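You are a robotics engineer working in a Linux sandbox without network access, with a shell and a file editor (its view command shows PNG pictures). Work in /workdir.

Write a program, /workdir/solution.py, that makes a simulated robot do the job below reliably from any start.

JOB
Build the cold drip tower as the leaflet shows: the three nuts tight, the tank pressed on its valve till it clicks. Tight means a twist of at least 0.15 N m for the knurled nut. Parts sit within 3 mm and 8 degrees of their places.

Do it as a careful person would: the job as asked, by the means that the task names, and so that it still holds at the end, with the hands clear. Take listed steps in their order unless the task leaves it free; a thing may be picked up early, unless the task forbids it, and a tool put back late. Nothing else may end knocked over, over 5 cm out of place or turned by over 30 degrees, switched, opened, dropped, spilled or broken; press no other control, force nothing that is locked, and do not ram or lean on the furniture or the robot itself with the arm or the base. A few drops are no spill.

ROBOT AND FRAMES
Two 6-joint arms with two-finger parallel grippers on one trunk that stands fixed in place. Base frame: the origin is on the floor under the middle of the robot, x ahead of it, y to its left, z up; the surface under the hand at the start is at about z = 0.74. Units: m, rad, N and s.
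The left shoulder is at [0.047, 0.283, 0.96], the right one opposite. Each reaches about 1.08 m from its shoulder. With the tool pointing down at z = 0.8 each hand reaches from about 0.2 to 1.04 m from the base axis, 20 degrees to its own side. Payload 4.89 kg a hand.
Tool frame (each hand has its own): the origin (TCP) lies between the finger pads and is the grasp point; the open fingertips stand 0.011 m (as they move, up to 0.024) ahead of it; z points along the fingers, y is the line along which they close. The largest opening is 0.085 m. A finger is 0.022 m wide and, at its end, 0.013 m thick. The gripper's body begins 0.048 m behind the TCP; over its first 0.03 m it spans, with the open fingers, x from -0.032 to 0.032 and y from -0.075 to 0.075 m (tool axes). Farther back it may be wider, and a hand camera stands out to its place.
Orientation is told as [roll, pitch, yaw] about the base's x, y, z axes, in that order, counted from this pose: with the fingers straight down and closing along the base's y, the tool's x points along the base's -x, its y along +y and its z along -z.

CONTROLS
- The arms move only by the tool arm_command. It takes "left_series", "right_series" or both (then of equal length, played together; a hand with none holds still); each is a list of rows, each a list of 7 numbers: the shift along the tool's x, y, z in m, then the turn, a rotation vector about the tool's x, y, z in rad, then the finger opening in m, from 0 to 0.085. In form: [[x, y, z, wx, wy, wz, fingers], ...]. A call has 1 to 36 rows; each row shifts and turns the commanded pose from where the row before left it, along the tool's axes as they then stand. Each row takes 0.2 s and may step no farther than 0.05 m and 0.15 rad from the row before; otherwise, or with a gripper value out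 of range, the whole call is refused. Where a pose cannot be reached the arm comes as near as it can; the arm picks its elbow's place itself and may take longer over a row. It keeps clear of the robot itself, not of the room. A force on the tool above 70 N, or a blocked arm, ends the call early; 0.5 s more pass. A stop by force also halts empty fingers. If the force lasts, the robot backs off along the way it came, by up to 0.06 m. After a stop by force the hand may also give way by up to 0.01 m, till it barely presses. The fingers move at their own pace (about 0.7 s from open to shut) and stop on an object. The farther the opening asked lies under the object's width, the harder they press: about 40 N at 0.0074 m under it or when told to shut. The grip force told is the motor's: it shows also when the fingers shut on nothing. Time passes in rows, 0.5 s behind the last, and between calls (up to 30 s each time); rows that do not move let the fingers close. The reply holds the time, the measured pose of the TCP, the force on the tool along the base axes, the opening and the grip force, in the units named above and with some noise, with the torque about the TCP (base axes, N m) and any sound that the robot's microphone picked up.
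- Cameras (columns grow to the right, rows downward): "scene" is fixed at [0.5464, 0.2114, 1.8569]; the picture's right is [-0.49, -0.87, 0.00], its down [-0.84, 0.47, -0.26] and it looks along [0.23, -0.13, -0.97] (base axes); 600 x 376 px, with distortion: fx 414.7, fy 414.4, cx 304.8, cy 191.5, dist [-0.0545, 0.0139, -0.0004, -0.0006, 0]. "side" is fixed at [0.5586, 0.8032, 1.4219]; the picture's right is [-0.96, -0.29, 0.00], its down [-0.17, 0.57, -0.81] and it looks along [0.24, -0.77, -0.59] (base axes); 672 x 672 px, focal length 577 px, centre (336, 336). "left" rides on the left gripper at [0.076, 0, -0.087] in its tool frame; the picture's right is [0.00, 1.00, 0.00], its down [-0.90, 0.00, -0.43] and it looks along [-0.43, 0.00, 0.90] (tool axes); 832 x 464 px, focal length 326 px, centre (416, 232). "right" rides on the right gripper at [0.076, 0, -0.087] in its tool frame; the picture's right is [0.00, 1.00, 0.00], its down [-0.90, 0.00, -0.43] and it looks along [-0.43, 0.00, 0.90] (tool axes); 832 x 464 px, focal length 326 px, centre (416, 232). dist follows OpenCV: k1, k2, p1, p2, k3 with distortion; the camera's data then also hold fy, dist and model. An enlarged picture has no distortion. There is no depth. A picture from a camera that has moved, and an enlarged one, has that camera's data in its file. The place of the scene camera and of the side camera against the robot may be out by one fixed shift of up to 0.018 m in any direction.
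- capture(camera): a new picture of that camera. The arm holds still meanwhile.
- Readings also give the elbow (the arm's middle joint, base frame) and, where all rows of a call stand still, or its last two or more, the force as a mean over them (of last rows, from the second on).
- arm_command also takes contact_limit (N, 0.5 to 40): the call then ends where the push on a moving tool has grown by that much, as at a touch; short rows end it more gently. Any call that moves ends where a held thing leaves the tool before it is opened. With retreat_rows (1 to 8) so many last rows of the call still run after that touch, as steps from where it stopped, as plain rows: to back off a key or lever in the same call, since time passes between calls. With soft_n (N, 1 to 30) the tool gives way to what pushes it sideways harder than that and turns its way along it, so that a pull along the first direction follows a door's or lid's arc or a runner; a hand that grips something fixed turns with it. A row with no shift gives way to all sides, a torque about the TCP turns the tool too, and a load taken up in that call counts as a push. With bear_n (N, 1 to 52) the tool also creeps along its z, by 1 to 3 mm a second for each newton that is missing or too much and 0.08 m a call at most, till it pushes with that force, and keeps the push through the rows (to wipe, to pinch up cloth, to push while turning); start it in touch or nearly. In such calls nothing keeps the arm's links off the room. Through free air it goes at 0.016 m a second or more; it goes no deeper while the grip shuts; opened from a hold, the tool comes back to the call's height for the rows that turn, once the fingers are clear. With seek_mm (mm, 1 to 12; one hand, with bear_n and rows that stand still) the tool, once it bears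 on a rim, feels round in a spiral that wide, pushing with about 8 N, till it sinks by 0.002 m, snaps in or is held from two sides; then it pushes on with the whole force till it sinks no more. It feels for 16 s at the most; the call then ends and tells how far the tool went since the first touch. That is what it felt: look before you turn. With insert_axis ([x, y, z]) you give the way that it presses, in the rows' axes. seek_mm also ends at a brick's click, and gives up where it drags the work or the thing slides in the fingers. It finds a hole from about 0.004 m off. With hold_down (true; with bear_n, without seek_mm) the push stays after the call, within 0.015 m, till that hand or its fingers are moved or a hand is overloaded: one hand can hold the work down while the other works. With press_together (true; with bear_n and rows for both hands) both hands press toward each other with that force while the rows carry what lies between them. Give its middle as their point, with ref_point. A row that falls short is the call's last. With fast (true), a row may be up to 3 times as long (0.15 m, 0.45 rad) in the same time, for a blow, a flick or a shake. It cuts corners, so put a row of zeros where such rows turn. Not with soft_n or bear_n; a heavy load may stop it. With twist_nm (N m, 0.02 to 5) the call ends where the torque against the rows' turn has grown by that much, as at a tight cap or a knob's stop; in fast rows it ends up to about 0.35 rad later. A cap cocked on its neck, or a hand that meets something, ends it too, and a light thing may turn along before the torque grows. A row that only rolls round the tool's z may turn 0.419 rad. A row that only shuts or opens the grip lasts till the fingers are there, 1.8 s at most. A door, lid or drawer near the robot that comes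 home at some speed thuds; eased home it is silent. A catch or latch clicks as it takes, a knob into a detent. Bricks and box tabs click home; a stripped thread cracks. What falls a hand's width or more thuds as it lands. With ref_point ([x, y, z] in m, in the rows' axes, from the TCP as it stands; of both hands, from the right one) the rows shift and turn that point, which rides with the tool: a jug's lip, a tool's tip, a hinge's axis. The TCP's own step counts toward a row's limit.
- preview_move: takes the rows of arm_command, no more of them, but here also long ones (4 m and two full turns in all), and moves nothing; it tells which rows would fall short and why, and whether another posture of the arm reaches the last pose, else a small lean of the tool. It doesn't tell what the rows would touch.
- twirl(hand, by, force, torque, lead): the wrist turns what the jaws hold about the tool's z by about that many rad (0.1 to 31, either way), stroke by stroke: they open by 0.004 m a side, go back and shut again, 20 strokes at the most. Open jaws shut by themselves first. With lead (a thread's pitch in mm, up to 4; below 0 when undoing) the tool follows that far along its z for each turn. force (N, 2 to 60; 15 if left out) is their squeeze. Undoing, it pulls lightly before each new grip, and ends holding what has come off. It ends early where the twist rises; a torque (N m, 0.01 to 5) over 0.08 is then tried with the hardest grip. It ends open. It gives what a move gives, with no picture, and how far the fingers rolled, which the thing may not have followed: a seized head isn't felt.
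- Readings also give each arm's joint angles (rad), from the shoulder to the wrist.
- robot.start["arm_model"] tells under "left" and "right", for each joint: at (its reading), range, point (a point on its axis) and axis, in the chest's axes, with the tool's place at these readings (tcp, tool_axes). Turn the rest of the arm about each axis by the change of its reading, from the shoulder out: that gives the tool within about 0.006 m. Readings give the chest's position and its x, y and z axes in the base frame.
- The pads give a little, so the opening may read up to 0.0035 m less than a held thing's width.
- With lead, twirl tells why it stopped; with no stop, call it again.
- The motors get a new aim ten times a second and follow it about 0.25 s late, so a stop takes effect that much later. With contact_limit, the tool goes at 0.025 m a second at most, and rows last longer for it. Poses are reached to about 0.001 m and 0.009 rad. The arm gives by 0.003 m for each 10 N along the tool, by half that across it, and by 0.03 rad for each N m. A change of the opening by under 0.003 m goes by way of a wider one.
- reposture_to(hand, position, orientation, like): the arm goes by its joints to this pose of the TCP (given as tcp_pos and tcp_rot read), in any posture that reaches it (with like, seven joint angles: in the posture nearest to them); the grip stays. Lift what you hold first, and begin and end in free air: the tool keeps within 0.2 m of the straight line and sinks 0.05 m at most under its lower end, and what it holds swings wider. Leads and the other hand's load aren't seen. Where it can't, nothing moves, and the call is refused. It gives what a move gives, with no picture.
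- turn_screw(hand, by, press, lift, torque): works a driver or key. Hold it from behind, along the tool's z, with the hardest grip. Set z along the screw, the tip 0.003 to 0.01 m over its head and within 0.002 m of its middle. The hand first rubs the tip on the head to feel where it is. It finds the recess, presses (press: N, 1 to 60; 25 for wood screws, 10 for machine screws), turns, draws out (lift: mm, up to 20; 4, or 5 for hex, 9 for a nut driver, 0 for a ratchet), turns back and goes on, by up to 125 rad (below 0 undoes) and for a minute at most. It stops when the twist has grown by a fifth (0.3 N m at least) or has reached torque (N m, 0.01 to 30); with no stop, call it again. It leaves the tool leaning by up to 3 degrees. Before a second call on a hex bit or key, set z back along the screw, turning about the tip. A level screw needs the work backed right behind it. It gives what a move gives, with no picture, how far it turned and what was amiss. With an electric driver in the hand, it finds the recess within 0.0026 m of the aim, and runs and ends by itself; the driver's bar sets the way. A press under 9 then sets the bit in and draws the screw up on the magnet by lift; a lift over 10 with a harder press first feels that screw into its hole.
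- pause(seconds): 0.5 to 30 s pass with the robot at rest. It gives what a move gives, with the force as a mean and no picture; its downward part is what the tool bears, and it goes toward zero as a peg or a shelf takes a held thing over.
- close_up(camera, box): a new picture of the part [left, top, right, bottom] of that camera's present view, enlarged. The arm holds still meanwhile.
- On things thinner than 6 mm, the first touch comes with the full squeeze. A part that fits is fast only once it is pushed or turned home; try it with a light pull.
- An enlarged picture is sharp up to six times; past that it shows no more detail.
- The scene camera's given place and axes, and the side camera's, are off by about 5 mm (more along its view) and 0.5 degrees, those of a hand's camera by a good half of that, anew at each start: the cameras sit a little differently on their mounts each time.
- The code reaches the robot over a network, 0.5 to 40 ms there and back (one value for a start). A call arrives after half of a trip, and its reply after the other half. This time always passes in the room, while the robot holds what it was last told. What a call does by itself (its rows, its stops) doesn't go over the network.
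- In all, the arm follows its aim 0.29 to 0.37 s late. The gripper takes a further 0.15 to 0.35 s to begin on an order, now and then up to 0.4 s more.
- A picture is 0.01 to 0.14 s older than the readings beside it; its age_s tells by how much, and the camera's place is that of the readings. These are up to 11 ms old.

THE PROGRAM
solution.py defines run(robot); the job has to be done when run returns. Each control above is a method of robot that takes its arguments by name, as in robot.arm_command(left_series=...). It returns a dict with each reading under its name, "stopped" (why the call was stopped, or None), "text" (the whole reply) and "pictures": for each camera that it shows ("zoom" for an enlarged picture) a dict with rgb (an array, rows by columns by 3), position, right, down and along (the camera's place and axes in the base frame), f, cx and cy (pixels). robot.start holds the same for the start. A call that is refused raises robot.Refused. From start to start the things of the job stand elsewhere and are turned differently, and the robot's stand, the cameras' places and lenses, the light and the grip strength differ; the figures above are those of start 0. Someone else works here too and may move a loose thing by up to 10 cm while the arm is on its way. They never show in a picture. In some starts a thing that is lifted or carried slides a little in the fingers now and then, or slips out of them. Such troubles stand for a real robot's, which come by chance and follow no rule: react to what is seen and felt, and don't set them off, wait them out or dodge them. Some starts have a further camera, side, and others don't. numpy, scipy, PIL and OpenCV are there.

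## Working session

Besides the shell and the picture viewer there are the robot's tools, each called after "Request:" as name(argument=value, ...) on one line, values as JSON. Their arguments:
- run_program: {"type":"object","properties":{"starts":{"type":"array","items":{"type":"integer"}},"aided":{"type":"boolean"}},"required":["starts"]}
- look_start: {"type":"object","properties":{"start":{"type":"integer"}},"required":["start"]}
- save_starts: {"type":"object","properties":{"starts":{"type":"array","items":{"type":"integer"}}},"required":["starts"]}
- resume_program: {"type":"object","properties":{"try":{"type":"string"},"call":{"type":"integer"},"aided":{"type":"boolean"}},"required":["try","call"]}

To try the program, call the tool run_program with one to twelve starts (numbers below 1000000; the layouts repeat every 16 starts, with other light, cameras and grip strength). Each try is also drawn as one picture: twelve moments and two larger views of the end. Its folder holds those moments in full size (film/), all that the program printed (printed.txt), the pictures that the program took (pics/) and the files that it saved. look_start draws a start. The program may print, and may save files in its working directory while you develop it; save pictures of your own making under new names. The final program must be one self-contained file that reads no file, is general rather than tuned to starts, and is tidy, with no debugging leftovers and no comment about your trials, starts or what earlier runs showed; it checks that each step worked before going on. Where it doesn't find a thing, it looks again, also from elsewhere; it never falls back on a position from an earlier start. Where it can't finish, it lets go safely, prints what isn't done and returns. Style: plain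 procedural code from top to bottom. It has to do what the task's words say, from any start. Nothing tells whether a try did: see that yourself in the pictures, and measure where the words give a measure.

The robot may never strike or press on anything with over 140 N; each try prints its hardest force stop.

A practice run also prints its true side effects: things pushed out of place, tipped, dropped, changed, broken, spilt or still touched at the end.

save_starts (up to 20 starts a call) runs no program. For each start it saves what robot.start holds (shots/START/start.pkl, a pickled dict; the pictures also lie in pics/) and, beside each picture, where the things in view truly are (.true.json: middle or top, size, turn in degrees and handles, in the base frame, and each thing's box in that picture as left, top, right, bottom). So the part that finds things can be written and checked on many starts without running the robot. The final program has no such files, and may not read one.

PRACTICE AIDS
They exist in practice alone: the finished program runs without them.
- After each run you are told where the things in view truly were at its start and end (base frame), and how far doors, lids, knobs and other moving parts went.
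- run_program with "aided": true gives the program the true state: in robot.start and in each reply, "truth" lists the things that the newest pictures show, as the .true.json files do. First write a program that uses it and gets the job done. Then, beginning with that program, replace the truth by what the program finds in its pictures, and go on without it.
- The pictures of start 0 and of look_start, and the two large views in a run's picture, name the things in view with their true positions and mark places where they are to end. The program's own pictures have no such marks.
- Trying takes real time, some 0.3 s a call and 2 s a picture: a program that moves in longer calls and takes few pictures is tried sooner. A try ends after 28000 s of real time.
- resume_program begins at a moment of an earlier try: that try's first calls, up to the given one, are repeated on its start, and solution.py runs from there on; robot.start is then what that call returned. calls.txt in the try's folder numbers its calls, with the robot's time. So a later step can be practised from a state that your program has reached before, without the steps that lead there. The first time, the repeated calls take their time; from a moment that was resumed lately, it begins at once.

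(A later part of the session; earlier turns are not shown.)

```bash
cd /workdir/dev; cat p6_survey.py p8_steps.py
```

```text
# ---------------------------------------------------------------- surveying the table

# where each hand takes its wide pictures: x, y, heading, tilt
STATIONS = {'left': [(0.68, 0.36, 0, 0), (0.74, 0.36, -1.2, 0), (0.74, 0.16, 0, 0), (0.86, 0.12, 0, 0.3)],
            'right': [(0.74, -0.16, 0, 0), (0.92, -0.32, 0, 0.3), (0.74, -0.36, 1.2, 0), (0.68, -0.36, 0, 0)]}
PADS = [slab(0.01, 2.68, 0.005, -26.2, 8.2, (10.8, 47.53 * side)) for side in (1, -1)]
MOUNT_SPREAD = np.array([3, 3, 4, 5, 5, 5]) * MM


def stand_back(job, hand):
    """Takes an empty hand out of the way."""
    goal = np.array([0.52, 0.36 * SIDE[hand], 1.05]), FINGERS_DOWN
    if np.linalg.norm(job.aim[hand][0] - goal[0]) > 0.01:
        travel(job, hand, goal)


def take_round(job, ahead=0.0):
    """Wide pictures of the whole table, from both hands."""
    pictures = []
    for hand in SIDE:
        stand_back(job, OTHER[hand])
        job.gap[hand] = OPEN
        for x, y, heading, tilt in STATIONS[hand]:
            if travel(job, hand, (np.array([x + ahead, y, 1.08 - abs(ahead)]), tool_frame(heading, tilt))):
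                pictures.append(capture(job, hand))
    return pictures


def fit_pads(picture):
    """The edges of the open finger pads in a picture, held against where the pads truly are."""
    eye, axes = picture['camera']
    found = max((fit([dict(picture, hands=[])], PADS, shifted(picture['tool'], axes[:, 2] * depth), MOUNT_SPREAD, axes=axes, pivot=eye)
                 for depth in (0, -0.008, 0.008)), key=lambda one: one.quality)
    found.pose = picture['tool']
    return found


def calibrate(job, pictures, fits=()):
    """Finds how the cameras sit on their mounts, from the open finger pads in the pictures and from the fits of parts."""
    pads = []
    for hand in SIDE:
        found = [fit_pads(picture) for picture in pictures if picture['hand'] == hand]
        pads += [one for one in found if one.quality > max(other.quality for other in found) - 0.07]
    errors = adjust(pads + list(fits), [np.zeros(6)] * len(pads) + [[0.01, 0.01, 0.01, 0.03, 0.03, 0.03]] * len(fits), MOUNT_SPREAD)
    for hand in SIDE:
        job.mount[hand] = job.mount[hand] + errors[hand]
    for picture in pictures:
        picture['camera'] = on_mount(picture['camera'], errors[picture['hand']])


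def named(job, name):
    return [thing for thing in job.things if thing.name == name]


def on_ground(job, pictures, maps):
    """For each cell of the grid: the mean of the pictures' maps there."""
    maps = [masked(picture, values, blockers_of(job)) for picture, values in zip(pictures, maps)]
    return mean_over_views(pictures, maps, GRID[:, :, None] + 0.003 * UP)


def bare_table(job, pictures):
    return on_ground(job, pictures, [likeness(job, picture, (0, 0, -0.2)) ** 0.3 for picture in pictures]) > 0.45


def rectangle(border):
    return cv2.boxPoints(cv2.minAreaRect(border)).round().astype(np.int32)


def filled_out(cells, least, hull):
    """The hulls of those patches of cells that have at least this area."""
    hulls = np.zeros(cells.shape, np.uint8)
    for border in cv2.findContours(ndimage.binary_opening(cells, iterations=2).astype(np.uint8), cv2.RETR_EXTERNAL, cv2.CHAIN_APPROX_NONE)[0]:
        if cv2.contourArea(border) * CELL ** 2 > least:
            cv2.fillConvexPoly(hulls, hull(border), 1)
    return hulls > 0


def table_top(job, leaflet):
    """The cells of the table, without those behind this x on the leaflet's side."""
    return job.on_table & ((GRID[..., 0] < leaflet) | (GRID[..., 1] < 0.04))


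def map_ground(job, pictures):
    """For each cell of the grid: how far the bare table reaches round it, how far the flat floor of a tray, and whether it is a rim."""
    table = bare_table(job, pictures)
    tray = on_ground(job, pictures, [likeness(job, picture, TRAY_COLOUR) ** 0.5 * (1 - roughness(picture)) for picture in pictures]) > 0.3
    tray &= ~table
    floors = tray.copy()
    for thing in job.things:
        local, ground = placed(inverse(thing.pose), GRID), table if thing.pose[0][2] < TABLE + 0.012 else floors
        ground |= np.min([prism_distance(prism[:6] + (-1, 1), local) for prism in thing.shape], 0) < 0.012
    floors = filled_out(floors, 0.003, rectangle)
    table &= (GRID[..., 0] < 1.0) & ~ndimage.binary_dilation(floors, iterations=2)
    job.rims = ndimage.binary_dilation(floors, iterations=4) & ~floors
    job.table_room, job.tray_room = (CELL * ndimage.distance_transform_edt(np.pad(ndimage.median_filter(bare, 3), 1))[1:-1, 1:-1]
                                     for bare in (table, tray))


def survey(job):
    """Finds all parts, and where the table and the trays are bare."""
    pictures = take_round(job)
    calibrate(job, pictures)
    job.white = {hand: table_colour([picture for picture in pictures if picture['hand'] == hand]) for hand in SIDE}
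    job.on_table = filled_out(bare_table(job, pictures), 0.05, cv2.convexHull)
    job.right_edge = GRID[job.on_table][:, 1].min()
    for _ in range(2):
        fits = []
        for thing in job.things:
            fits.append(find(job, pictures, thing, table_top(job, 1.015)))
            thing.pose = fits[-1].pose if fits[-1].quality > SURE else None
        calibrate(job, pictures, [found for found in fits if found.quality > SURE])
    for thing, found in zip(job.things, fits):
        thing.pose = thing.pose and found.pose
    for thing, found in zip(job.things, fits):
        if found.quality < PLAIN:
            look_again(job, thing)
    for legs in named(job, 'dark leg'), named(job, 'pale leg'):
        legs.sort(key=lambda leg: leg.pose[0][1])
        row = legs[-1].pose[0] - legs[0].pose[0]
        for leg in legs:
            leg.pose = upright(*leg.pose[0], np.arctan2(row[1], row[0]))
    map_ground(job, pictures)
    job.first_round = pictures


def look_closely(job, thing):
    """Enlarged pictures of a part from two sides."""
    middle, pictures = placed(thing.pose, middle_of(thing)), []
    hand = 'left' if middle[1] > 0 else 'right'
    stand_back(job, OTHER[hand])
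    for side in (1, -1):
        if watch(job, hand, middle, (35, 50, 65), (0.22, 0.28, 0.34), lambda way: side * way[:, 1], [thing]):
            pictures.append(look(job, hand, points_of(thing), 0.02))
    return pictures


def with_news(job, picture):
    """A wide picture with a map, from 0 to 1, of how much it differs from the one that the survey took from the same spot."""
    for first in job.first_round:
        if first['hand'] == picture['hand'] and np.linalg.norm(first['camera'][0] - picture['camera'][0]) < 0.012:
            corners = placed(picture['camera'], 0.2 * np.array([[-2, -1, 2], [2, -1, 2], [2, 1, 2], [-2, 1, 2]]))
            warp = cv2.getPerspectiveTransform(project(first, corners), project(picture, corners))
            before = cv2.warpPerspective(first['image'], warp, (WIDTH, HEIGHT), borderMode=cv2.BORDER_REPLICATE)
            change = cv2.GaussianBlur(np.log((picture['image'] + 10) / (before + 10)), (0, 0), 1.5)
            return dict(picture, news=np.clip(np.abs(change - np.median(change, (0, 1))).max(2) / 0.2, 0, 1) ** 2)
    return picture


def look_again(job, thing):
    """Searches for a part that isn't where it was: standing near by, or else resting in any way on the table, the base or a deck,
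    wherever the pictures show something new.
    """
    job.searches += 1
    pictures, allowed, leans, best = [], table_top(job, 1.11), (0,) + LYING.get(thing.name, ()), (0, None)
    searches = [(cells_near(thing.pose[0], 0.13), (0,), None)] if thing.pose else []
    floors = [other for other in job.things if other.name in FLOORS and thing.name not in FLOORS and other.pose and thing.pose]
    searches += [(True, leans, floor) for floor in [None] + floors + [None]]
    for ahead, needed in ((0, 1.33), (-0.05, 1.27), (0.05, 1.2)) * (job.searches < 12):
        pictures += take_round(job, ahead)
        compared = [with_news(job, picture) for picture in pictures]
        for cells, guesses, floor in searches:
            thing.pose, views = None, compared if cells is True else pictures
            guess = find(job, views, thing, allowed & cells, guesses, floor)
            if guess.quality > 0.4:
                thing.pose, near = guess.pose, cells_near(placed(guess.pose, colour_points(thing).mean(0)), 0.025)
                close = look_closely(job, thing)
                found = find(job, views, thing, near, leans, floor, close)
                if found.quality:
                    each = [refit(job, [picture], thing, found.pose, 0.7 * MM, 0.015, 0.01).quality for picture in close] or found.quality
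                    best = max(best, (np.mean(each) + np.clip(guess.quality, 0.65, PLAIN), found.pose), key=lambda one: one[0])
                allowed &= ~near
            if best[0] > needed:
                thing.pose, points = best[1], points_of(thing, best[1])
                job.leaflet = max(job.leaflet, points[points[:, 1] > 0.05, 0].max(initial=0) + 0.01)
                return
    raise RuntimeError(f'the {thing.name} is nowhere to be seen')


# ---------------------------------------------------------------- making room

def spots_for(thing, rest, floors):
    """The poses in which a part would rest wholly on one of these floors, each a map of room and a height."""
    outside = np.unique(np.round(points_of(thing, rest)[:, :2] / CELL).astype(int), axis=0)
    cells = np.argwhere((np.abs(GRID[::3, ::3, 1]) < 0.5) & (GRID[::3, ::3, 0] < 0.9)) * 3
    poses = []
    for room, height in floors:
        under = np.clip(cells[:, None] + outside, 0, np.array(room.shape) - 1)
        poses += [shifted(rest, GRID[i, j] + UP * (height - TABLE)) for i, j in cells[room[under[..., 0], under[..., 1]].min(1) > 0.007]]
    return poses


def gap_between(thing, pose, other):
    """About how far a part in this pose would be from another, seen from above."""
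    points = placed(inverse(pose), points_of(other))
    return prism_distance(max(thing.shape, key=lambda prism: prism[3])[:6] + (-1, 1), points).min()


def put_down(job, thing, rest):
    """Brings a part to rest like this on a free spot that is easy to reach. Tells whether it did."""
    poses = spots_for(thing, rest, [(job.table_room, TABLE), (job.tray_room, TABLE + 0.005)])
    spots = np.array([placed(pose, middle_of(thing)) for pose in poses]).reshape(-1, 3) * [1, 1, 0] + UP * (TABLE + 0.021)
    size = max(prism[3] for prism in thing.shape) if lean_of(rest) < 1 else middle_of(thing)[2] + 0.02
    room = parts_distance(job, spots, [thing]) - size
    from_site = np.linalg.norm(spots - placed(job.site, [0, 0.015, 0.021]), axis=1) - size
    costs = 2 * np.clip(1 - room / 0.06, 0, 1) + 3 * np.clip(1 - from_site / 0.2, 0, 1) + 5 * np.abs(spots[:, 0] - 0.72)
    costs += np.linalg.norm(spots - thing.pose[0], axis=1)
    tried = []
    for k in np.argsort(costs):
        if room[k] > 0.012 and from_site[k] > 0.1 and len(tried) < 8 and all(np.linalg.norm(spots[k] - spot) > 0.06 for spot in tried):
            tried.append(spots[k])
            there = SimpleNamespace(**dict(vars(thing), pose=poses[k]))
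            if lean_of(rest) < 1 or choose_grasp(job, there, place_at(upright(*spots[k, :2], TABLE + 0.005), 24)):
                if move(job, thing, place_at(poses[k], 1 if 'deck' in thing.name else 24)):
                    return True
    return False


def set_aside(job, thing):
    """Stands a part on a free spot; one that has fallen and can't be stood up as it lies is laid there. Tells whether it was."""
    if not holds(job, thing) and choose_grasp(job, thing) is None:
        return False
    rests = [upright(0, 0, 0, yaw_of(thing.pose))]
    if thing.name in LYING:
        rests += [shifted(resting(thing, np.radians(LYING[thing.name][0]), yaw), 0.005 * UP) for yaw in (np.pi, np.pi / 2, -np.pi / 2)]
    return any(put_down(job, thing, rest) for rest in rests)


def make_way(job, thing):
    """Sets aside a loose neighbour that keeps the hands from a part. Tells whether it did."""
    others = [other for other in job.things if other is not thing]
    loose = sorted((other for other in others if not other.built), key=lambda other: cdist(points_of(other), points_of(thing)).min())
    for neighbour in [] if holds(job, thing) else loose[:5]:
        others = [other for other in others if other is not neighbour]
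        if choose_grasp(SimpleNamespace(**dict(vars(job), things=others)), thing):
            return set_aside(job, neighbour)
    return False


def awkward_parts(job, steps, site):
    """The parts that would be under the base or out of the hands' reach, if the tower were built on this site."""
    base, poses = job.things[0], [thing.pose for thing in job.things]
    awkward = [thing for thing, _ in steps if gap_between(base, site, thing) < 0.012]
    base.pose = site
    for thing in awkward:
        thing.pose = None
    for thing, place in steps:
        if thing.pose is not None and choose_grasp(job, thing) is None:
            awkward.append(thing)
        thing.pose = seat_of(place)
    for thing, pose in zip(job.things, poses):
        thing.pose = pose
    return awkward


def nut_reach(site):
    """The reach to spare for a hand that comes straight down on the farthest nut of a tower on this site."""
    over = [(placed(site, np.array([*POSTS[0], 290]) * MM), FINGERS_DOWN)]
    return max(body_balls(hand, postures_of(hand, over), np.zeros((1, 4)))[2][0] for hand in SIDE)


def trouble_of(thing):
    """How much trouble it is to set a part aside."""
    return 3 if thing.name == 'valve' or 'deck' in thing.name else 1


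def choose_site(job, steps):
    """A pose for the base where both hands can work on the tower, and the parts that must make way for it."""
    base, options = job.things[0], []
    sites = [pose for pose in spots_for(base, upright(0, 0, 0, -np.pi / 2), [(job.table_room, TABLE)])
             if pose[0][0] > 0.675 and abs(pose[0][1]) < 0.25 and nut_reach(pose) > 0.012]
    costs = np.zeros(len(sites))
    for k, site in enumerate(sites):
        costs[k] = 8 * drop_risk(job, site[0] + 0.23 * UP) + 4 * abs(site[0][0] - 0.735) + 3 * abs(site[0][1] - 0.04)
        for thing, _ in steps:
            away = thing.pose[0] - site[0]
            if abs(away[1]) < 0.2:
                gap = gap_between(base, site, thing)
                crowding = 1 if gap < 0.012 else 0.6 * max(1 - gap / 0.08, away[0] > 0 and abs(away[1]) < 0.09)
                costs[k] += crowding * trouble_of(thing)
    for k in np.argsort(costs):
        if len(options) < 3 and all(np.linalg.norm(sites[k][0] - site[0]) > 0.03 for _, site, _ in options):
            awkward = awkward_parts(job, steps, sites[k])
            options.append((costs[k] / 2 + sum(trouble_of(thing) for thing in awkward), sites[k], awkward))
            if not awkward:
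                break
    if not options:
        raise RuntimeError('there is no room for the tower')
    return min(options, key=lambda option: option[0])[1:]


# ---------------------------------------------------------------- the steps of the leaflet

def leaflet_steps(job):
    """Each part with its place, in the order of the leaflet."""
    base, carafe, dark_deck, cup, sieve, plate, pale_deck, valve, tank, lid = (named(job, name)[0] for name in (
        'base', 'carafe', 'dark deck', 'cup', 'sieve', 'plate', 'pale deck', 'valve', 'tank', 'lid'))
    dark_legs, pale_legs = (sorted(named(job, name), key=lambda leg: -leg.pose[0][1]) for name in ('dark leg', 'pale leg'))
    steps = [(carafe, place_on([base], 20, 6.2, 6))]
    steps += [(leg, place_on([base], 20, 14, 12, 4, post)) for leg, post in zip(dark_legs, POSTS)]
    steps += [(dark_deck, place_on(dark_legs, 100, 24, 4, 1)), (cup, place_on([dark_deck], -14.3, 24.3, 5)),
              (sieve, place_on([cup], 4.3, 61.7, 3, fall=22)), (plate, place_on([cup], 60, 6, 4))]
    steps += [(leg, place_on([under], 110, 14, 12, 4, tilt=0.3)) for leg, under in zip(pale_legs, dark_legs)]
    steps += [(pale_deck, place_on(pale_legs, 85, 22, 4, 1))]
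    steps += [(nut, place_on([leg], 102, 5, 3, short=3.7)) for nut, leg in zip(named(job, 'nut'), pale_legs)]
    return steps + [(valve, place_on([pale_deck], -10.4, 20.4, 5, fall=5)), (tank, place_on([valve], 32, 9.6, 8, short=4)),
                    (lid, place_on([tank], 72.8, 5.8, 4))]


def build(job):
    survey(job)
    base, steps = job.things[0], leaflet_steps(job)
    job.site, awkward = choose_site(job, steps)
    for thing, place in [(base, place_at(job.site, 1))] + steps:
        awkward = [other for other in awkward if other is not thing and not set_aside(job, other)]
        for attempt in range(6):
            if move(job, thing, place):
                break
            if attempt == 5 or not (set_aside(job, thing) or make_way(job, thing)):
                raise RuntimeError(f'the {thing.name} does not go into its place')
        if thing.name == 'nut':
            tighten(job, thing, named(job, 'pale deck')[0])
        if thing.name == 'tank':
            press_home(job, thing, place)
        thing.built = True
        print(f'The {thing.name} is in place.')


def clear_hands(job):
    """Sets down what is still held and takes both hands away."""
    for thing in job.things:
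        if holds(job, thing):
            straight(job, thing.hand, shifted(job.aim[thing.hand], UP * (TABLE - 0.01 - thing.pose[0][2])), 0.004, contact_limit=3)
            let_go(job, thing, thing.hand)
    for hand in SIDE:
        stand_back(job, hand)


def run(robot):
    names = [name for name in COLOURS for _ in range(3 if name in ('dark leg', 'pale leg', 'nut') else 1)]
    job = SimpleNamespace(robot=robot, reply=robot.start, searches=0, bumps=0, leaflet=1.03, right_edge=-0.48, clicked=set(), first_round=[],
                          gap={hand: OPEN for hand in SIDE}, mount={hand: np.zeros(6) for hand in SIDE},
                          things=[SimpleNamespace(name=name, shape=SHAPES[name], pose=None, hand=None, built=False, barred=[]) for name in names])
    job.aim = {hand: tool_pose(job, hand) for hand in SIDE}
    for work in build, clear_hands:
        try:
            work(job)
        except (RuntimeError, robot.Refused) as trouble:
            print(f'Stopped: {trouble}. Not in place:', ', '.join(thing.name for thing in job.things if not thing.built))
```

```bash
cd /workdir/dev; cat p7_handle.py; cat dbg.py x1.py x3.py
```

```text
# ---------------------------------------------------------------- places, and measuring a part against its place

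def place_on(supports, height, depth, force, turns=24, at=(0, 0), tilt=1.0, short=3, fall=0):
    """A place on one part or on three legs.

    In mm: its height over them, the length of the joint, how far short the part may stop, and how far it must be
    left to slide by itself. force is the push allowed, turns the number of turns in which the part fits.
    """
    return SimpleNamespace(supports=supports, seat=np.array([*at, height]) * MM, depth=depth * MM, short=(short + fall) * MM,
                           fall=fall * MM, force=force, turns=turns, tilt=tilt)


def place_at(pose, turns, tilt=1.0):
    """A place on the table or on a tray."""
    return SimpleNamespace(supports=[], pose=pose, depth=0.0, short=0.015, fall=0.0, force=6, turns=turns, tilt=tilt)


def seat_of(place):
    """The pose that a part has in its place, as the supports now stand."""
    points = np.array([placed(support.pose, place.seat) for support in place.supports])
    if len(points) == 3:
        posts = np.column_stack([POSTS, np.zeros(3)]) * MM
        own, seen = posts - posts.mean(0), points - points.mean(0)
        yaw = np.arctan2(np.cross(own, seen)[:, 2].sum(), (own * seen).sum())
        return upright(*(points.mean(0) - turn(UP * yaw) @ posts.mean(0)), yaw)
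    return upright(*points[0], yaw_of(place.supports[0].pose)) if len(points) else place.pose


def off_seat(thing, place):
    return chain(inverse(seat_of(place)), thing.pose)


def target_for(thing, place):
    """The part's pose in its place, in the fitting turn that is nearest to its present one."""
    spin = yaw_of(off_seat(thing, place))
    return chain(seat_of(place), upright(0, 0, 0, spin - wrap(spin, 2 * np.pi / place.turns) * (place.turns < 24)))


def sits(thing, place):
    off = off_seat(thing, place)
    return (np.abs(off[0]) < ([0.005, 0.005, 0.0035] if place.supports else 0.008)).all() and lean_of(off) < 0.08


def fit_held(job, pictures, thing):
    """Fits a part in the fingers, where it may have slid or swung round the line of the grip."""
    centre, axes = tool_pose(job, thing.hand)
    spread = [2.5 * MM, 0.7 * MM, 3 * MM, 0.02, 0.08, 0.03]
    found = fit(pictures, thing.shape, thing.pose, spread, blockers_of(job, [thing]), axes, centre)
    for slide in (0.008, 0.016, 0.024):
        if found.quality < 0.93:
            other = fit(pictures, thing.shape, shifted(thing.pose, -UP * slide), spread, blockers_of(job, [thing]), axes, centre)
            found = other if other.quality > found.quality + 0.025 and other.pose[0][2] < found.pose[0][2] - 0.003 else found
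    for swing in (-0.25, 0.25, -0.5, 0.5, 0):
        if found.quality < SEEN:
            pose = chain((centre, axes @ turn([0, swing, 0])), thing.grasp)
            other = fit(pictures, thing.shape, pose, np.array(spread) * 1.5, blockers_of(job, [thing]), axes, centre)
            found = other if other.quality > found.quality else found
    return found


def mark_apart(job, pictures, thing, found, shift):
    """Lets each picture find the edges of a fitted part for itself, as two views never quite agree."""
    if len(pictures) > 1:
        fits = [fit([picture], thing.shape, found.pose, [shift] * 3 + [0] * 3, blockers_of(job, [thing])) for picture in pictures]
        found.marks = [mark for one in fits for mark in one.marks]


def correct(job, thing, pose, with_tower):
    """Gives a part a new pose; the poses of the whole tower may go along with it."""
    spin = turn(turn_of(pose[1] @ thing.pose[1].T))
    change = pose[0] - spin @ thing.pose[0], spin
    for other in job.things:
        if other is thing or with_tower and other.built:
            other.pose = chain(change, other.pose)


def measure(job, thing, place, hands):
    """Looks at a part, its supports and the tower's top floor from these hands, and corrects their poses.

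    Tells whether the part was seen.
    """
    floor = ([None] + [other for other in job.things if other.built and other.name in FLOORS])[-1]
    parts = [floor] + [support for support in place.supports if support is not floor] if place.supports else []
    points = np.vstack([points_of(other) for other in [thing] + parts])
    pictures = [look(job, hand, points[points[:, 2] > thing.pose[0][2] - 0.06]) for hand in hands]
    own = fit_held(job, pictures, thing) if thing.hand else refit(job, pictures, thing, thing.pose, 1.5 * MM, 0.03, 0.02)
    if own.quality < SEEN:
        return False
    thing.pose, pairs = own.pose, [(thing, own)]
    mark_apart(job, pictures, thing, own, 1.2 * MM)
    for other in parts:
        found = refit(job, pictures, other, other.pose, (1.5 if other is floor else 0.7) * MM, 0.003, 0.02)
        if found.quality < PLAIN:
            wider = refit(job, pictures, other, other.pose, 2 * MM, 0.003, 0.02)
            found = wider if wider.quality > found.quality + 0.1 else found
        if found.quality > SEEN:
            correct(job, other, found.pose, other is floor)
            if other is not floor:
                mark_apart(job, pictures, other, found, 0.7 * MM)
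            pairs.append((other, found))
    spreads = [[MM, MM, MM, 0.02, 0.02, 0.02]] + [[MM, MM, MM, 0.003, 0.003, 0.02]] * (len(pairs) - 1)
    adjust([found for _, found in pairs], spreads, MOUNT_SPREAD / 8)
    for other, found in pairs:
        correct(job, other, found.pose, other is floor)
    if thing.hand:
        thing.grasp = chain(inverse(tool_pose(job, thing.hand)), thing.pose)
    return True


# ---------------------------------------------------------------- picking up and putting in

def holds(job, thing):
    """Tells whether the part is still between the fingers; if it isn't, it counts as loose again."""
    if thing.hand and job.reply[thing.hand + '_finger_gap'] < thing.width - 0.007:
        thing.hand = None
    return thing.hand is not None


def hover_over(job, thing, hand, option):
    """Brings the open hand over a part and looks at it from there. Tells whether it is where it was thought to be."""
    stand_back(job, OTHER[hand])
    job.gap[hand] = option.opening
    if not travel(job, hand, shifted(chain(thing.pose, option.pose), UP * hover_height(thing))):
        stand_back(job, hand)
        thing.barred.append(chain(thing.pose, option.pose))
        return False
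    pictures = [look(job, hand, points_of(thing), 0.012)]
    level = upright(*thing.pose[0], yaw_of(thing.pose)) if lean_of(thing.pose) < 0.15 else thing.pose
    near = refit(job, pictures, thing, level, 1.8 * MM, 0.005, 0.03)
    far = refit(job, pictures, thing, thing.pose, 4 * MM, 0.12, 0.1)
    found = far if far.quality > near.quality + 0.05 else near
    if found.quality < SEEN:
        look_again(job, thing)
        return False
    ray, sunk = placed(found.pose, middle_of(thing)) - pictures[0]['camera'][0], thing.pose[0][2] - found.pose[0][2]
    thing.pose = shifted(found.pose, ray * sunk / ray[2] * (abs(sunk) < 3.5 * MM))  # one view says little about depth
    return True


def near_edge(thing):
    return thing.pose[0][0] < TABLE_FRONT + 0.085 and thing.pose[0][2] < TABLE + 0.06


def pick_up(job, thing, hand, option):
    """Takes the part that the hand hovers over. Tells whether it has it."""
    rest, goal, rise = thing.pose, chain(thing.pose, option.pose), UP * hover_height(thing)
    straight(job, hand, shifted(goal, rise), rest=1)
    if not straight(job, hand, shifted(goal, 0.007 * UP), 0.005, rest=1, contact_limit=4):
        settle(job, hand, shifted(goal, 0.007 * UP))
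        straight(job, hand, shifted(job.aim[hand], -0.007 * UP), 0.002, contact_limit=3)
    if tool_pose(job, hand)[0][2] > goal[0][2] + 0.003:
        thing.barred.append(goal)
    elif abs(grip(job, hand, option.width - 0.011) + 0.002 - option.width) < 0.0045:
        thing.hand, thing.width, thing.grasp = hand, option.width, chain(inverse(tool_pose(job, hand)), rest)
        thing.grasp[0][1] = inverse(option.pose)[0][1]
        straight(job, hand, shifted(job.aim[hand], UP * (0.015 if near_edge(thing) else 0.035)), 0.005, rest=2)
        if holds(job, thing):
            return True
        thing.pose = rest
    grip(job, hand, option.opening)
    straight(job, hand, shifted(goal, rise), 0.008)
    return False


def let_go(job, thing, hand):
    """Opens the fingers and lifts them clear."""
    thing.hand = None
    grip(job, hand, thing.width + (0.005 if thing.name == 'pale deck' else 0.009))
    straight(job, hand, shifted(job.aim[hand], UP * hover_height(thing)), 0.008, rest=1)


def second_view(job, hand, goal, rise, joint):
    """Brings the other hand's camera to look at a joint from the side, clear of the hand's way down to its goal.

    Returns the hands whose cameras see the joint.
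    """
    own = unit((chain(goal, CAMERA)[0] - joint) * [1, 1, 0])
    lifts = postures_of(hand, [shifted(goal, UP * rise * k) for k in (0, 0.5, 1)])
    centres, radii, _ = body_balls(hand, lifts, hand_balls(job.gap[hand] + 0.02))
    there = watch(job, OTHER[hand], joint, (12, 22), (0.28, 0.34), lambda way: np.linalg.norm(np.cross(way, own), axis=1),
                  other=(centres.reshape(-1, 3), np.tile(radii, 3)))
    return [hand, OTHER[hand]] if there else [hand]


def draw_inward(job, thing):
    """Takes a part that was picked up near the table's edge well over the table, before it is lifted any higher."""
    hand, (x, y, _) = thing.hand, thing.pose[0]
    steps = [np.array([to - x, aside, 0.03]) for to in (0.73, 0.76, 0.79) for aside in np.linspace(-0.18, 0.18, 13) if abs(y + aside) < 0.48]
    poses = [shifted(job.aim[hand], step) for step in sorted(steps, key=np.linalg.norm)]
    room, spare = clearance(job, hand, postures_of(hand, poses), loaded_balls(job, hand))
    for k in np.flatnonzero((room > 0.025) & (spare > 0.01))[:1]:
        travel(job, hand, poses[k])


def bring_over(job, thing, place):
    """Carries a part to just over its place and measures it there. Returns the hands whose cameras see it, or None."""
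    hand = thing.hand
    stand_back(job, OTHER[hand])
    if near_edge(thing) and place.supports:
        draw_inward(job, thing)
    for attempt in range(3 * holds(job, thing)):
        place.pose = seat_of(place)
        cost, pose = best_placing(job, hand, thing, inverse(thing.grasp), thing.width, place)
        goal, hands = chain(pose, inverse(thing.grasp)), [hand]
        stand_back(job, OTHER[hand])
        if cost == np.inf or not travel(job, hand, shifted(goal, UP * (place.depth + 0.014))) or not holds(job, thing):
            return None
        if place.supports:
            hands = second_view(job, hand, goal, max(place.depth + 0.03, hover_height(thing)), pose[0] + UP * (place.depth + 0.005))
        if measure(job, thing, place, hands) and lean_of(off_seat(thing, place)) < 0.09 or attempt == 2 and not place.supports:
            return hands
    return None


def line_up(job, thing, place, aside):
    """Holds a part straight over its place, close above the first touch."""
    goal = chain(shifted(target_for(thing, place), UP * (place.depth + 0.0025) + aside), inverse(thing.grasp))
    over = shifted(goal, UP * max(job.aim[thing.hand][0][2] - goal[0][2], 0))
    if not (straight(job, thing.hand, over, 0.005, contact_limit=15) or straight(job, thing.hand, goal, 0.004, rest=1, contact_limit=15)):
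        settle(job, thing.hand, goal, thing.grasp[0])


def lower(job, thing, place):
    """Lowers a part till it bears. Returns how far over its place it stopped."""
    way = thing.pose[0][2] - seat_of(place)[0][2] - (place.fall or -0.006)
    straight(job, thing.hand, shifted(job.aim[thing.hand], -UP * way), 0.0012, rest=1, contact_limit=place.force)
    return thing.pose[0][2] - seat_of(place)[0][2]


def put_in(job, thing, place, hands):
    """Sets a held part into its place. Where it catches, it is lifted, measured anew and tried a little to one side;
    a pale leg, whose square socket can't be seen, is turned a little instead.
    """
    unwind = upright(0, 0, 0, -np.copysign(0.26, postures_of(thing.hand, [job.aim[thing.hand]])[0, 6]))
    for attempt in range(8):
        aside = np.zeros(3)
        if attempt > 1 and thing.name == 'pale leg':
            thing.grasp, thing.pose = chain(thing.grasp, unwind), chain(thing.pose, unwind)
        elif attempt > 1:
            aside = turn(UP * 2.4 * attempt)[0] * (0.6 + 0.15 * attempt) * MM
        line_up(job, thing, place, aside)
        if not holds(job, thing):
            return False
        if place.supports and measure(job, thing, place, hands):
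            line_up(job, thing, place, aside)
        if lower(job, thing, place) < place.short:
            return True
        straight(job, thing.hand, shifted(job.aim[thing.hand], UP * (place.depth + 0.006 - off_seat(thing, place)[0][2])), 0.003)
        if not holds(job, thing):
            return False
        measure(job, thing, place, hands)
    return False


def move(job, thing, place):
    """Takes a part to a place and checks that it sits there. Tells whether it does."""
    for _ in range(8):
        if not holds(job, thing):
            place.pose = seat_of(place)
            choice = choose_grasp(job, thing, place)
            if choice is None:
                return False
            if not hover_over(job, thing, *choice):
                continue
            if place.supports and sits(thing, place):
                return True
            if not pick_up(job, thing, *choice):
                continue
        hands = bring_over(job, thing, place)
        if hands and (put_in(job, thing, place, hands) or not holds(job, thing)):
            let_go(job, thing, hands[0])
            if lean_of(seat_of(place)) > 1:
                return True
            thing.pose = target_for(thing, place)
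            if measure(job, thing, place, hands) and sits(thing, place):
                return True
        elif holds(job, thing):
            return False
        else:
            look_again(job, thing)
    return False


# ---------------------------------------------------------------- making fast

def close_in(job, thing, tilt, higher=0.0):
    """Brings an open hand, tilted this far at most, down round a part in the tower. Returns the hand."""
    thing.pose = upright(*thing.pose[0])
    for _ in range(3):
        choice = choose_grasp(job, thing, place_at(thing.pose, 24, tilt))
        if choice:
            hand, option = choice
            goal, job.gap[hand] = shifted(chain(thing.pose, option.pose), UP * higher), option.opening
            stand_back(job, OTHER[hand])
            if travel(job, hand, shifted(goal, UP * hover_height(thing))):
                straight(job, hand, goal, 0.005, rest=1, contact_limit=4)
                settle(job, hand, goal)
                thing.width = option.width
                return hand
            thing.barred.append(goal)
    raise RuntimeError(f'the {thing.name} is out of reach')


def sits_after(job, thing, place, hand):
    """Lifts the hand off a part in the tower, and tells whether both cameras then see the part in its place."""
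    let_go(job, thing, hand)
    return measure(job, thing, place, second_view(job, hand, job.aim[hand], 0, thing.pose[0] + 0.008 * UP)) and sits(thing, place)


def twirl(job, hand):
    """Spins a nut down its thread. Returns after how many rad it came tight, or 0 if it did not."""
    rolled = 0
    for _ in range(4):
        take_reply(job, hand, job.robot.twirl(hand=hand, by=26, force=20, torque=0.24, lead=1.0), resync=True)
        rolled += sum(float(number) for number in re.findall(r'fingers rolled: (\d+\.?\d*)', job.reply['text']))
        if 'twist' in job.reply['text']:
            return max(rolled, 0.1)
    return 0


def tighten(job, nut, deck):
    """Screws a nut that sits on a leg's stud down till it is tight, and is seen on the deck or has run its five turns."""
    post = min(POSTS, key=lambda at: np.linalg.norm(placed(deck.pose, np.array([*at, 0]) * MM) - nut.pose[0]))
    place = place_on([deck], 10.3, 0, 0, at=post)
    for _ in range(3):
        hand = close_in(job, nut, 0, 3.5 * MM)
        rolled = twirl(job, hand)
        if rolled:
            nut.pose = shifted(nut.pose, -UP * off_seat(nut, place)[0][2])
        if sits_after(job, nut, place, hand) and rolled or rolled > 10 * np.pi:
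            return
    raise RuntimeError('a nut does not come tight')


def press_home(job, tank, place):
    """Presses the tank on the valve, harder each time, unless it has already clicked."""
    for force in (12, 20, 30):
        if 'tank' not in job.clicked:
            hand = close_in(job, tank, 1.0)
            grip(job, hand, tank.width - 0.011)
            tank.hand, tank.grasp = hand, chain(inverse(tool_pose(job, hand)), tank.pose)
            straight(job, hand, shifted(job.aim[hand], -0.014 * UP), 0.001, rest=1, contact_limit=force)
            if not sits_after(job, tank, place, hand):
                job.clicked.discard('tank')
    if 'tank' not in job.clicked:
        print('The tank was pressed down, but no click was heard.')




import pickle, time, os, traceback
JOB = [None]
START = int(os.getcwd().split('start')[-1]) if 'start' in os.getcwd() else 0
NAMES={'tower base':'base','coffee carafe':'carafe','filter cup':'cup','filter sieve':'sieve','shower plate':'plate','drip valve':'valve','tank lid':'lid','knurled nut':'nut'}
def log(*a):
    with open('log.txt','a') as f: print('%4.0f'%(JOB[0].reply.get('time_s',0) if JOB[0] else 0),*a,file=f)
def mm(v,n=1): return '['+' '.join('%.*f'%(n,x*1000) for x in np.ravel(v))+']'
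def ps(p): return '-' if p is None else '%s y%.1f l%.1f'%(mm(p[0]),np.degrees(yaw_of(p)),np.degrees(lean_of(p)))
def extra(r):
    return [l[:150] for l in r['text'].split('\n') if l and not l.startswith(('left_','right_','chest','time_s','left joints','right joints'))]
def brief(job,h,tag=''):
    st=job.reply
    log('   ',tag,h[0],mm(st[h+'_tcp_pos']),'F',st[h+'_wrist_force'],'T',st[h+'_wrist_torque'],'gap',st[h+'_finger_gap'],st[h+'_finger_force'],extra(st))
def truth(job,thing):
    ts=[t for t in TRUTH if NAMES.get(t['name'],t['name'])==thing.name]
    if not ts or thing.pose is None: return ''
    t=min(ts,key=lambda t:np.linalg.norm(np.array(t['centre'])-thing.pose[0]-0.03*UP)); yaw=np.radians(t['yaw'])
    p=np.array([t['centre'][0],t['centre'][1],t['foot_top_z'][0]])-turn(UP*yaw)@[0,{'base':15.5,'dark deck':17.1,'pale deck':17.1}.get(thing.name,0)*MM,0]
    return 'TRUE%s y%.0f l%.0f'%(mm(p-thing.pose[0]),t['yaw'],t['tilt']) if np.linalg.norm(p-thing.pose[0])<0.03 else ''
def wrapf(name,after,before=None):
    f=globals()[name]
    def g(*a,**k):
        m=before(*a,**k) if before else None
        r=f(*a,**k); after(r,m,*a,**k); return r
    globals()[name]=g
Q=[]
wrapf('refit',lambda r,m,job,pics,thing,*a:Q.append('%s%.0f'%(thing.name[0],r.quality*100)))
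wrapf('fit_held',lambda r,m,job,pics,thing:Q.append('H%.0f'%(r.quality*100)))
def _find(r,m,job,pics,thing,*a,**k): del Q[m:]; Q.append('%s%.0f'%(thing.name[0],r.quality*100))
wrapf('find',_find,lambda *a,**k:len(Q))
def qs():
    s=' '.join(Q); Q.clear(); return s
def _take(r,m,job,hand,reply,resync=False):
    JOB[0]=job
    e=[l for l in extra(reply) if ('heard' in l or 'left the tool' in l or 'short by' in l or ('stopped' in l and 'contact' not in l and 'as was asked' not in l))]
    if 'fingers rolled' in reply['text'] or ('as was asked' in reply['text'] and job.things[11].hand): brief(job,hand,'TW')
    elif e: log('    !',hand,e)
wrapf('take_reply',_take)
def _survey(r,m,job):
    log('SURVEY',qs(),'cpu %.0f'%time.process_time(),mm(job.mount['left']),mm(job.mount['right']))
    pickle.dump(dict(things=[(t.name,t.pose) for t in job.things],mount=job.mount,white=job.white,on_table=job.on_table,table_room=job.table_room,tray_room=job.tray_room,rims=job.rims),open('survey.pkl','wb'))
wrapf('survey',_survey)
wrapf('choose_site',lambda r,m,job,steps:log('SITE',ps(r[0]),[t.name for t in r[1]],'cpu %.0f'%time.process_time()))
wrapf('move',lambda r,m,job,thing,place:log('  =>',r,thing.name,ps(thing.pose),'seat',mm(thing.pose[0]-seat_of(place)[0])),lambda job,thing,place:log('== MOVE',thing.name,ps(thing.pose),'to',ps(seat_of(place))))
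wrapf('hover_over',lambda r,m,job,thing,hand,o:log('  hover',r,qs(),'d',mm(thing.pose[0]-m[0]),'l%.1f'%np.degrees(lean_of(thing.pose)),truth(job,thing)),lambda job,thing,hand,o:thing.pose)
wrapf('pick_up',lambda r,m,job,thing,hand,o:log('  pick',r,hand,'tilt %.0f w%.0f'%(np.degrees(lean_of((0,-(m[1]@o.pose[1])))),o.width*1000),qs(),'gap',job.reply[hand+'_finger_gap'],job.reply[hand+'_finger_force']),lambda job,thing,hand,o:thing.pose)
wrapf('travel',lambda r,m,job,hand,goal,**k:r or log('    ! travel failed',hand,mm(goal[0]),job.reply.get('stopped')))
wrapf('watch',lambda r,m,*a,**k:r or log('    ! watch failed'))
wrapf('look_again',lambda r,m,job,thing:log('  look_again',thing.name,qs(),ps(thing.pose)))
PICS=[]
TRUTH=[]
DIS=[]
def _pic(r,m,job,hand,reply):
    TRUTH[:]=reply.get('truth',[])
wrapf('picture_of',_pic)
wrapf('look',lambda r,m,*a,**k:PICS.append(r))
NREC=[0]
def _measure(r,m,job,thing,place,hands):
    NREC[0]+=1; tgt=target_for(thing,place)
    log('  meas%d'%NREC[0],r,qs(),'moved',mm(thing.pose[0]-m[0][0]),'seat moved',mm(tgt[0]-m[1][0]),'off',mm(thing.pose[0]-tgt[0]),'y%.1f l%.1f'%(np.degrees(wrap(yaw_of(thing.pose)-yaw_of(tgt))),np.degrees(lean_of(thing.pose))),truth(job,thing))
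    pickle.dump(dict(pics=[dict(p,image=cv2.imencode('.jpg',p['image'].round().astype(np.uint8),[1,95])[1]) for p in PICS[-len(hands):]],index=[t is thing for t in job.things].index(True),before=m[2],things=[(t.name,t.pose,t.hand) for t in job.things]),open('rec%03d.pkl'%NREC[0],'wb')); PICS.clear()
wrapf('measure',_measure,lambda job,thing,place,hands:(thing.pose,seat_of(place),[t.pose for t in job.things]))
wrapf('lower',lambda r,m,job,thing,place:log('  lower',mm(thing.pose[0]-seat_of(place)[0]),'from',mm(m),'F',job.reply.get((thing.hand or 'left')+'_wrist_force'),'stop' if job.reply['stopped'] else 'free'),lambda job,thing,place:thing.pose[0]-seat_of(place)[0])
_run=run
def run(robot):
    try: _run(robot)
    except Exception: log(traceback.format_exc()); print('EXCEPTION')
    log('END cpu %.0f'%time.process_time())
class Counter:
    def __init__(s,robot): s.r=robot; s.n=0; s.start=robot.start; s.Refused=robot.Refused; s.last=0
    def __getattr__(s,name):
        def f(**k):
            s.n+=1; r=getattr(s.r,name)(**k)
            if name not in ('capture','close_up'): s.last=s.n
            return r
        return f
_run2=run
def run(robot): _run2(Counter(robot))
def dump_state(job,tag):
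    d={k:v for k,v in vars(job).items() if k not in ('robot','reply','first_round')}
    pickle.dump(d,open('state%04d.pkl'%job.robot.last,'wb')); log('  STATE',job.robot.last,tag)
wrapf('move',lambda r,m,*a:None,lambda job,thing,place:dump_state(job,thing.name))


def yaws(job):
    tr=job.robot.capture(camera='scene').get('truth',[])
    return ' '.join(sorted({'%s:%.0f'%(t['name'][0]+t['name'].split()[-1][0],t['yaw']) for t in tr if any(k in t['name'] for k in ('leg','nut'))}))
wrapf('tighten',lambda r,m,job,*a:log('  => tight'),lambda *a:log('== TIGHTEN'))
wrapf('press_home',lambda r,m,job,t,p:log('  clicked',job.clicked))


# stress test of the recovery: the fingers are opened on purpose in mid carry
RNG=np.random.default_rng(START)
DROPS={n:[1] for n in [('sieve','nut'),('cup','pale deck'),('nut','tank'),('carafe','valve'),('dark deck','lid'),('nut','pale deck'),('sieve','nut'),('dark deck','nut'),('plate','nut'),('carafe','nut'),('dark deck','lid'),('nut','pale deck')][START%12]}
SEENP=[]
_follow=follow
ARMED=[None]
def follow(job,hand,poses,rest=0,**k):
    if ARMED[0] is not None and ARMED[0].hand==hand and len(poses)>5 and not k:
        thing=ARMED[0]; ARMED[0]=None
        n=max(2,int(len(poses)*RNG.uniform(0.1,0.7))); gap=job.gap[hand]
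        _follow(job,hand,poses[:n]); log('  DROP',thing.name,ps(thing.pose))
        grip(job,hand,thing.width+0.012); grip(job,hand,gap); holds(job,thing)
        return 'dropped'
    return _follow(job,hand,poses,rest,**k)
def _arm(job,thing,place):
    if place.supports and not any(t is thing for t in SEENP):
        SEENP.append(thing); l=DROPS.get(thing.name,[])
        if l and l.pop(0): ARMED[0]=thing
wrapf('bring_over',lambda r,m,*a:ARMED.__setitem__(0,None),_arm)
```

```bash
cd /workdir/dev; cat t58.py; echo ------; cat t57.py; echo -----; cat tools.py; cat lg.sh; cat ed.py
```

```text
from tools import *
import collections
D=collections.defaultdict(list)
SUP={'dark deck':'dark leg','sieve':'cup','plate':'cup','pale leg':'dark leg','pale deck':'pale leg','nut':'pale leg','tank':'valve','lid':'tank'}
FL={'dark deck':'base','sieve':'dark deck','plate':'dark deck','pale leg':'dark deck','pale deck':'dark deck','nut':'pale deck','tank':'pale deck','lid':'pale deck'}
for d in sorted(glob.glob('/workdir/runs/03[6-9]_*')):
    for f in sorted(glob.glob(d+'/rec*.pkl')):
        r=pickle.load(open(f,'rb')); name,pose,hand=r['things'][r['index']]
        if name not in SUP or not hand or pose[0][2]<0.82: continue
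        floor=[p for n,p,h in r['things'] if n==FL[name]][0]
        sups=[p for n,p,h in r['things'] if n==SUP[name]]
        if 'deck' not in name: sups=[min(sups,key=lambda p:np.linalg.norm((p[0]-pose[0])[:2]))]
        for p in sups:
            top={'dark leg':0.11,'pale leg':0.095,'cup':0.03,'valve':0.02,'tank':0.02}[SUP[name]]
            l=placed(inverse(floor),np.array([p[0],placed(p,UP*top)]))[:,:2]*1000
            e=min((l-np.array(a) for a in POSTS+[(0,0)]),key=np.linalg.norm)
            D[name].append((*np.linalg.norm(e,axis=1),os.path.basename(d)))
for k,v in D.items():
    a=np.array([x[:2] for x in v]); print(k,len(v),'foot',np.percentile(a[:,0],[50,90,99,100]).round(1),'top',np.percentile(a[:,1],[50,90,99,100]).round(1),sorted({x[2] for x in v if x[1]>2.2}))
------
from tools import *
ims=[]
for k in (40,41,60,78):
    r=rec('039_start284',k); job=r['job']
    deck=named(job,'pale deck')[0]; leg=max(named(job,'pale leg'),key=lambda t:t.pose[0][0])
    print(k,deck.pose[0].round(4),leg.pose[0].round(4),r['thing'].pose[0].round(4),[(p['hand'],p['camera'][0].round(2),round(p['f'])) for p in r['pics']])
    for p in r['pics']:
        ims.append(draw(p,[(r['thing'].shape,r['thing'].pose),(deck.shape,deck.pose),(leg.shape,leg.pose)])[::-1,::-1])
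sheet(ims,2)
-----
import sys,json,glob,pickle,os
from PIL import Image
for f in sorted(glob.glob('/workdir/dev/p[0-8]*_*.py')): exec(open(f).read())
def loadpic(png,mount=None,hand=None):
    d=json.load(open(png[:-4]+'.json')); rgb=np.array(Image.open(png).convert('RGB'))
    R=Rotation.from_matrix(np.array([d['right'],d['down'],d['along']]).T).as_matrix()
    return dict(pose=(np.array(d['position']),R),camera=on_mount((np.array(d['position']),R),np.zeros(6) if mount is None else mount),f=d['f'],cx=d['cx'],cy=d['cy'],mount=np.zeros(6) if mount is None else mount,rgb=rgb,image=cv2.GaussianBlur(rgb.astype(np.float32),(0,0),0.7),hands=[(hand_shape(OPEN),chain((np.array(d['position']),R),inverse(CAMERA)))],hand=hand or ('left' if 'left' in png else 'right'))
def draw(pic,items,others=(),up=1):
    im=(255*(pic['rgb']/255.)**0.7).astype(np.uint8)
    im=cv2.resize(im,None,fx=up,fy=up,interpolation=cv2.INTER_CUBIC)
    for k,(shape,pose) in enumerate(items):
        pts=visible_edges(pic,shape,pose,list(others)+[it for j,it in enumerate(items) if j!=k])[0]
        if len(pts)==0: continue
        for u,v in (project(pic,placed(pose,pts))+0.5)*up-0.5:
            cv2.circle(im,(int(u*16),int(v*16)),14,[(0,255,255),(255,0,255),(0,255,0)][k%3],-1,cv2.LINE_AA,4)
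    return im
def crop(im,pic,P,half,up=1):
    u,v=(project(pic,np.array([P]))[0]*up).astype(int)
    big=np.pad(im,((half,half),(half,half),(0,0)))
    u=np.clip(u,0,im.shape[1]); v=np.clip(v,0,im.shape[0])
    return big[v:v+2*half,u:u+2*half][::-1,::-1]
def sheet(ims,cols,out='/workdir/pics/m1.png'):
    h=max(i.shape[0] for i in ims); w=max(i.shape[1] for i in ims)
    W=np.zeros((h*((len(ims)+cols-1)//cols),w*cols,3),np.uint8)
    for k,i in enumerate(ims): W[(k//cols)*h:(k//cols)*h+i.shape[0],(k%cols)*w:(k%cols)*w+i.shape[1]]=i
    Image.fromarray(W).save(out)
NAMES={'tower base':'base','coffee carafe':'carafe','filter cup':'cup','filter sieve':'sieve','shower plate':'plate','drip valve':'valve','tank lid':'lid','knurled nut':'nut'}
def true_pose(t):
    n=NAMES.get(t['name'],t['name']); yaw=np.radians(t['yaw'])
    off={'base':15.5,'dark deck':17.1,'pale deck':17.1}.get(n,0)*MM
    p=np.array([t['centre'][0],t['centre'][1],t['foot_top_z'][0]])-turn(UP*yaw)@[0,off,0]
    return n,(p,turn(UP*yaw))
def truths(s):
    seen={}
    for f in sorted(glob.glob(f'/workdir/shots/{s%16}/pics/*.true.json')):
        for t in json.load(open(f))['things']: seen[(t['name'],tuple(t['centre']))]=t
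    return [true_pose(t) for t in seen.values()]
def refine_shape(name,groups,params,iters=4):
    """groups: list of (pics,pose); params: list of lists of (prism,field) that change together"""
    shape=[list(p) for p in SHAPES[name]]; poses=[g[1] for g in groups]
    for it in range(iters):
        A=[];b=[];w=[]; n=len(params); G=len(groups)
        for gi,(pics,_) in enumerate(groups):
            pose=poses[gi]
            for pic in pics:
                eye=pic['camera'][0]; le=placed(inverse(pose),eye)
                pts,tan=model_edges(shape,le); own=np.concatenate([[k]*len(model_edges([p],le)[0]) for k,p in enumerate(shape)])
                seen=in_view(pic,placed(pose,pts),[(shape,pose)]+pic['hands'])
                if seen.sum()<5: continue
                pts,tan,own=pts[seen],tan[seen],own[seen]
                width=[0.9,0.6,0.35,0.25,0.25,0.25][it]*MM
                P,N,S=edge_profiles(pic,(pts,tan),pose,3*width); off,wt=edge_offsets(S,3*width,width)
                J=np.zeros((len(P),n+4*G)); Nl=N@pose[1]
                for k,grp in enumerate(params):
                    for (pi,fld) in grp:
                        m=own==pi; pr=shape[pi]
                        if fld=='r':
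                            flat=np.abs(tan[:,2])<0.5
                            out=np.where(flat[:,None],np.cross(tan,UP),unit((pts-[pr[1],pr[2],0])*[1,1,0]))
                            J[m,k]+=(out*Nl).sum(1)[m]
                        elif fld in('z0','z1'):
                            z=pr[6 if fld=='z0' else 7]; J[m&(np.abs(pts[:,2]-z)<1e-6),k]+=Nl[m&(np.abs(pts[:,2]-z)<1e-6),2]
                        elif fld=='x': J[m,k]+=Nl[m,0]*np.sign(pr[1])
                        elif fld=='y': J[m,k]+=Nl[m,1]
                J[:,n+4*gi:n+4*gi+3]=N; J[:,n+4*gi+3]=np.cross(P-pose[0],N)[:,2]
                A.append(J); b.append(off); w.append(wt)
        A=np.vstack(A); b=np.concatenate(b); w=np.concatenate(w)
        reg=np.diag([0.3]*n+[0.01,0.01,0.3,1e-5]*G)
        d=np.linalg.solve((A.T*w)@A+reg,(A.T*w)@b)
        for k,grp in enumerate(params):
            for pi,fld in grp:
                pr=shape[pi]
                if fld=='r': pr[3]+=d[k];pr[4]+=d[k];pr[5]=max(pr[5]+d[k],0.0002) if pr[5]>0.001 else pr[5]
                elif fld=='x': pr[1]+=d[k]*np.sign(pr[1])
                else: pr[{'y':2,'z0':6,'z1':7}[fld]]+=d[k]
        for gi in range(G):
            e=d[n+4*gi:n+4*gi+4]; poses[gi]=(poses[gi][0]+e[:3],turn(UP*e[3])@poses[gi][1])
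    print(name,'pose',np.round(poses[0][0],4))
    for p in shape: print('   ',p[0],np.round(np.array(p[1:])*1000,2))
    return shape,poses

def loadrec(run,k):
    r=pickle.load(open(f'/workdir/runs/{run}/rec{k:02d}.pkl','rb'))
    for p in r['pics']: p['rgb']=p['image']; p['image']=p['image'].astype(np.float32)
    return r
def show(p): return (255*(p['rgb']/255.)**0.7).astype(np.uint8)[::-1,::-1]
def runpic(run,name):
    V=pickle.load(open(f'/workdir/runs/{run}/survey.pkl','rb')); f=f'/workdir/runs/{run}/pics/{name}.png'
    d=json.load(open(f[:-4]+'.json')); hand=('left' if 'left' in name else 'right') if 'zoom' not in name else None
    return V,f
def drawq(pic,found,up=1):
    im=cv2.resize((255*(np.clip(pic['image'],0,255)/255.)**0.7).astype(np.uint8),None,fx=up,fy=up,interpolation=cv2.INTER_CUBIC)
    for f in found:
        for p,own,planes,w in f.marks:
            if p['image'] is not pic['image']: continue
            P=placed(f.pose,own); e=np.abs((placed(inverse(p['camera']),P)*planes).sum(1)); fine=max(1.5*pixel_size(p,f.pose[0]),0.3*MM)
            for (u,v),good in zip((project(pic,P)+0.5)*up-0.5,(w>0.05)&(e<0.7*fine)): cv2.circle(im,(int(u*16),int(v*16)),20,(0,255,0) if good else (255,0,0),-1,cv2.LINE_AA,4)
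    return im[::-1,::-1]
def rec(run,k):
    r=pickle.load(open(f'/workdir/runs/{run}/rec{k:03d}.pkl','rb'))
    for p in r['pics']: p['rgb']=cv2.imdecode(p['image'],1); p['image']=p['rgb'].astype(np.float32)
    r['job']=SimpleNamespace(things=[SimpleNamespace(name=n,shape=SHAPES[n],pose=p,hand=h) for n,p,h in r['things']]); r['thing']=r['job'].things[r['index']]
    return r
def state(run,tag,nth=0):
    n=[int(l.split()[2]) for l in open(f'/workdir/runs/{run}/log.txt') if 'STATE' in l and l.strip().endswith(tag)][nth]
    job=SimpleNamespace(**pickle.load(open(f'/workdir/runs/{run}/state{n:04d}.pkl','rb')))
    job.reply={h+'_finger_gap':job.gap[h] for h in SIDE}
    return job
#!/bin/bash
# lg.sh run [from-pattern] [lines]
f=/workdir/runs/$1/log.txt
sed 's/ True / /; s/\[-0\.0/[0.0/g; s/ -0\.0/ 0.0/g; s/stopped in row [0-9]* ([a-z]* hand): //; s/; the commanded pose[^"]*//; s/the force on the tool changed by as much as was asked/contact/' $f | grep -A${3:-400} -m1 "${2:-SURVEY}" | cut -c1-${4:-200}
def sub(f,*pairs):
    s=open(f).read()
    for a,b in zip(pairs[::2],pairs[1::2]):
        assert a in s,(f,a); s=s.replace(a,b)
    open(f,'w').write(s)
```

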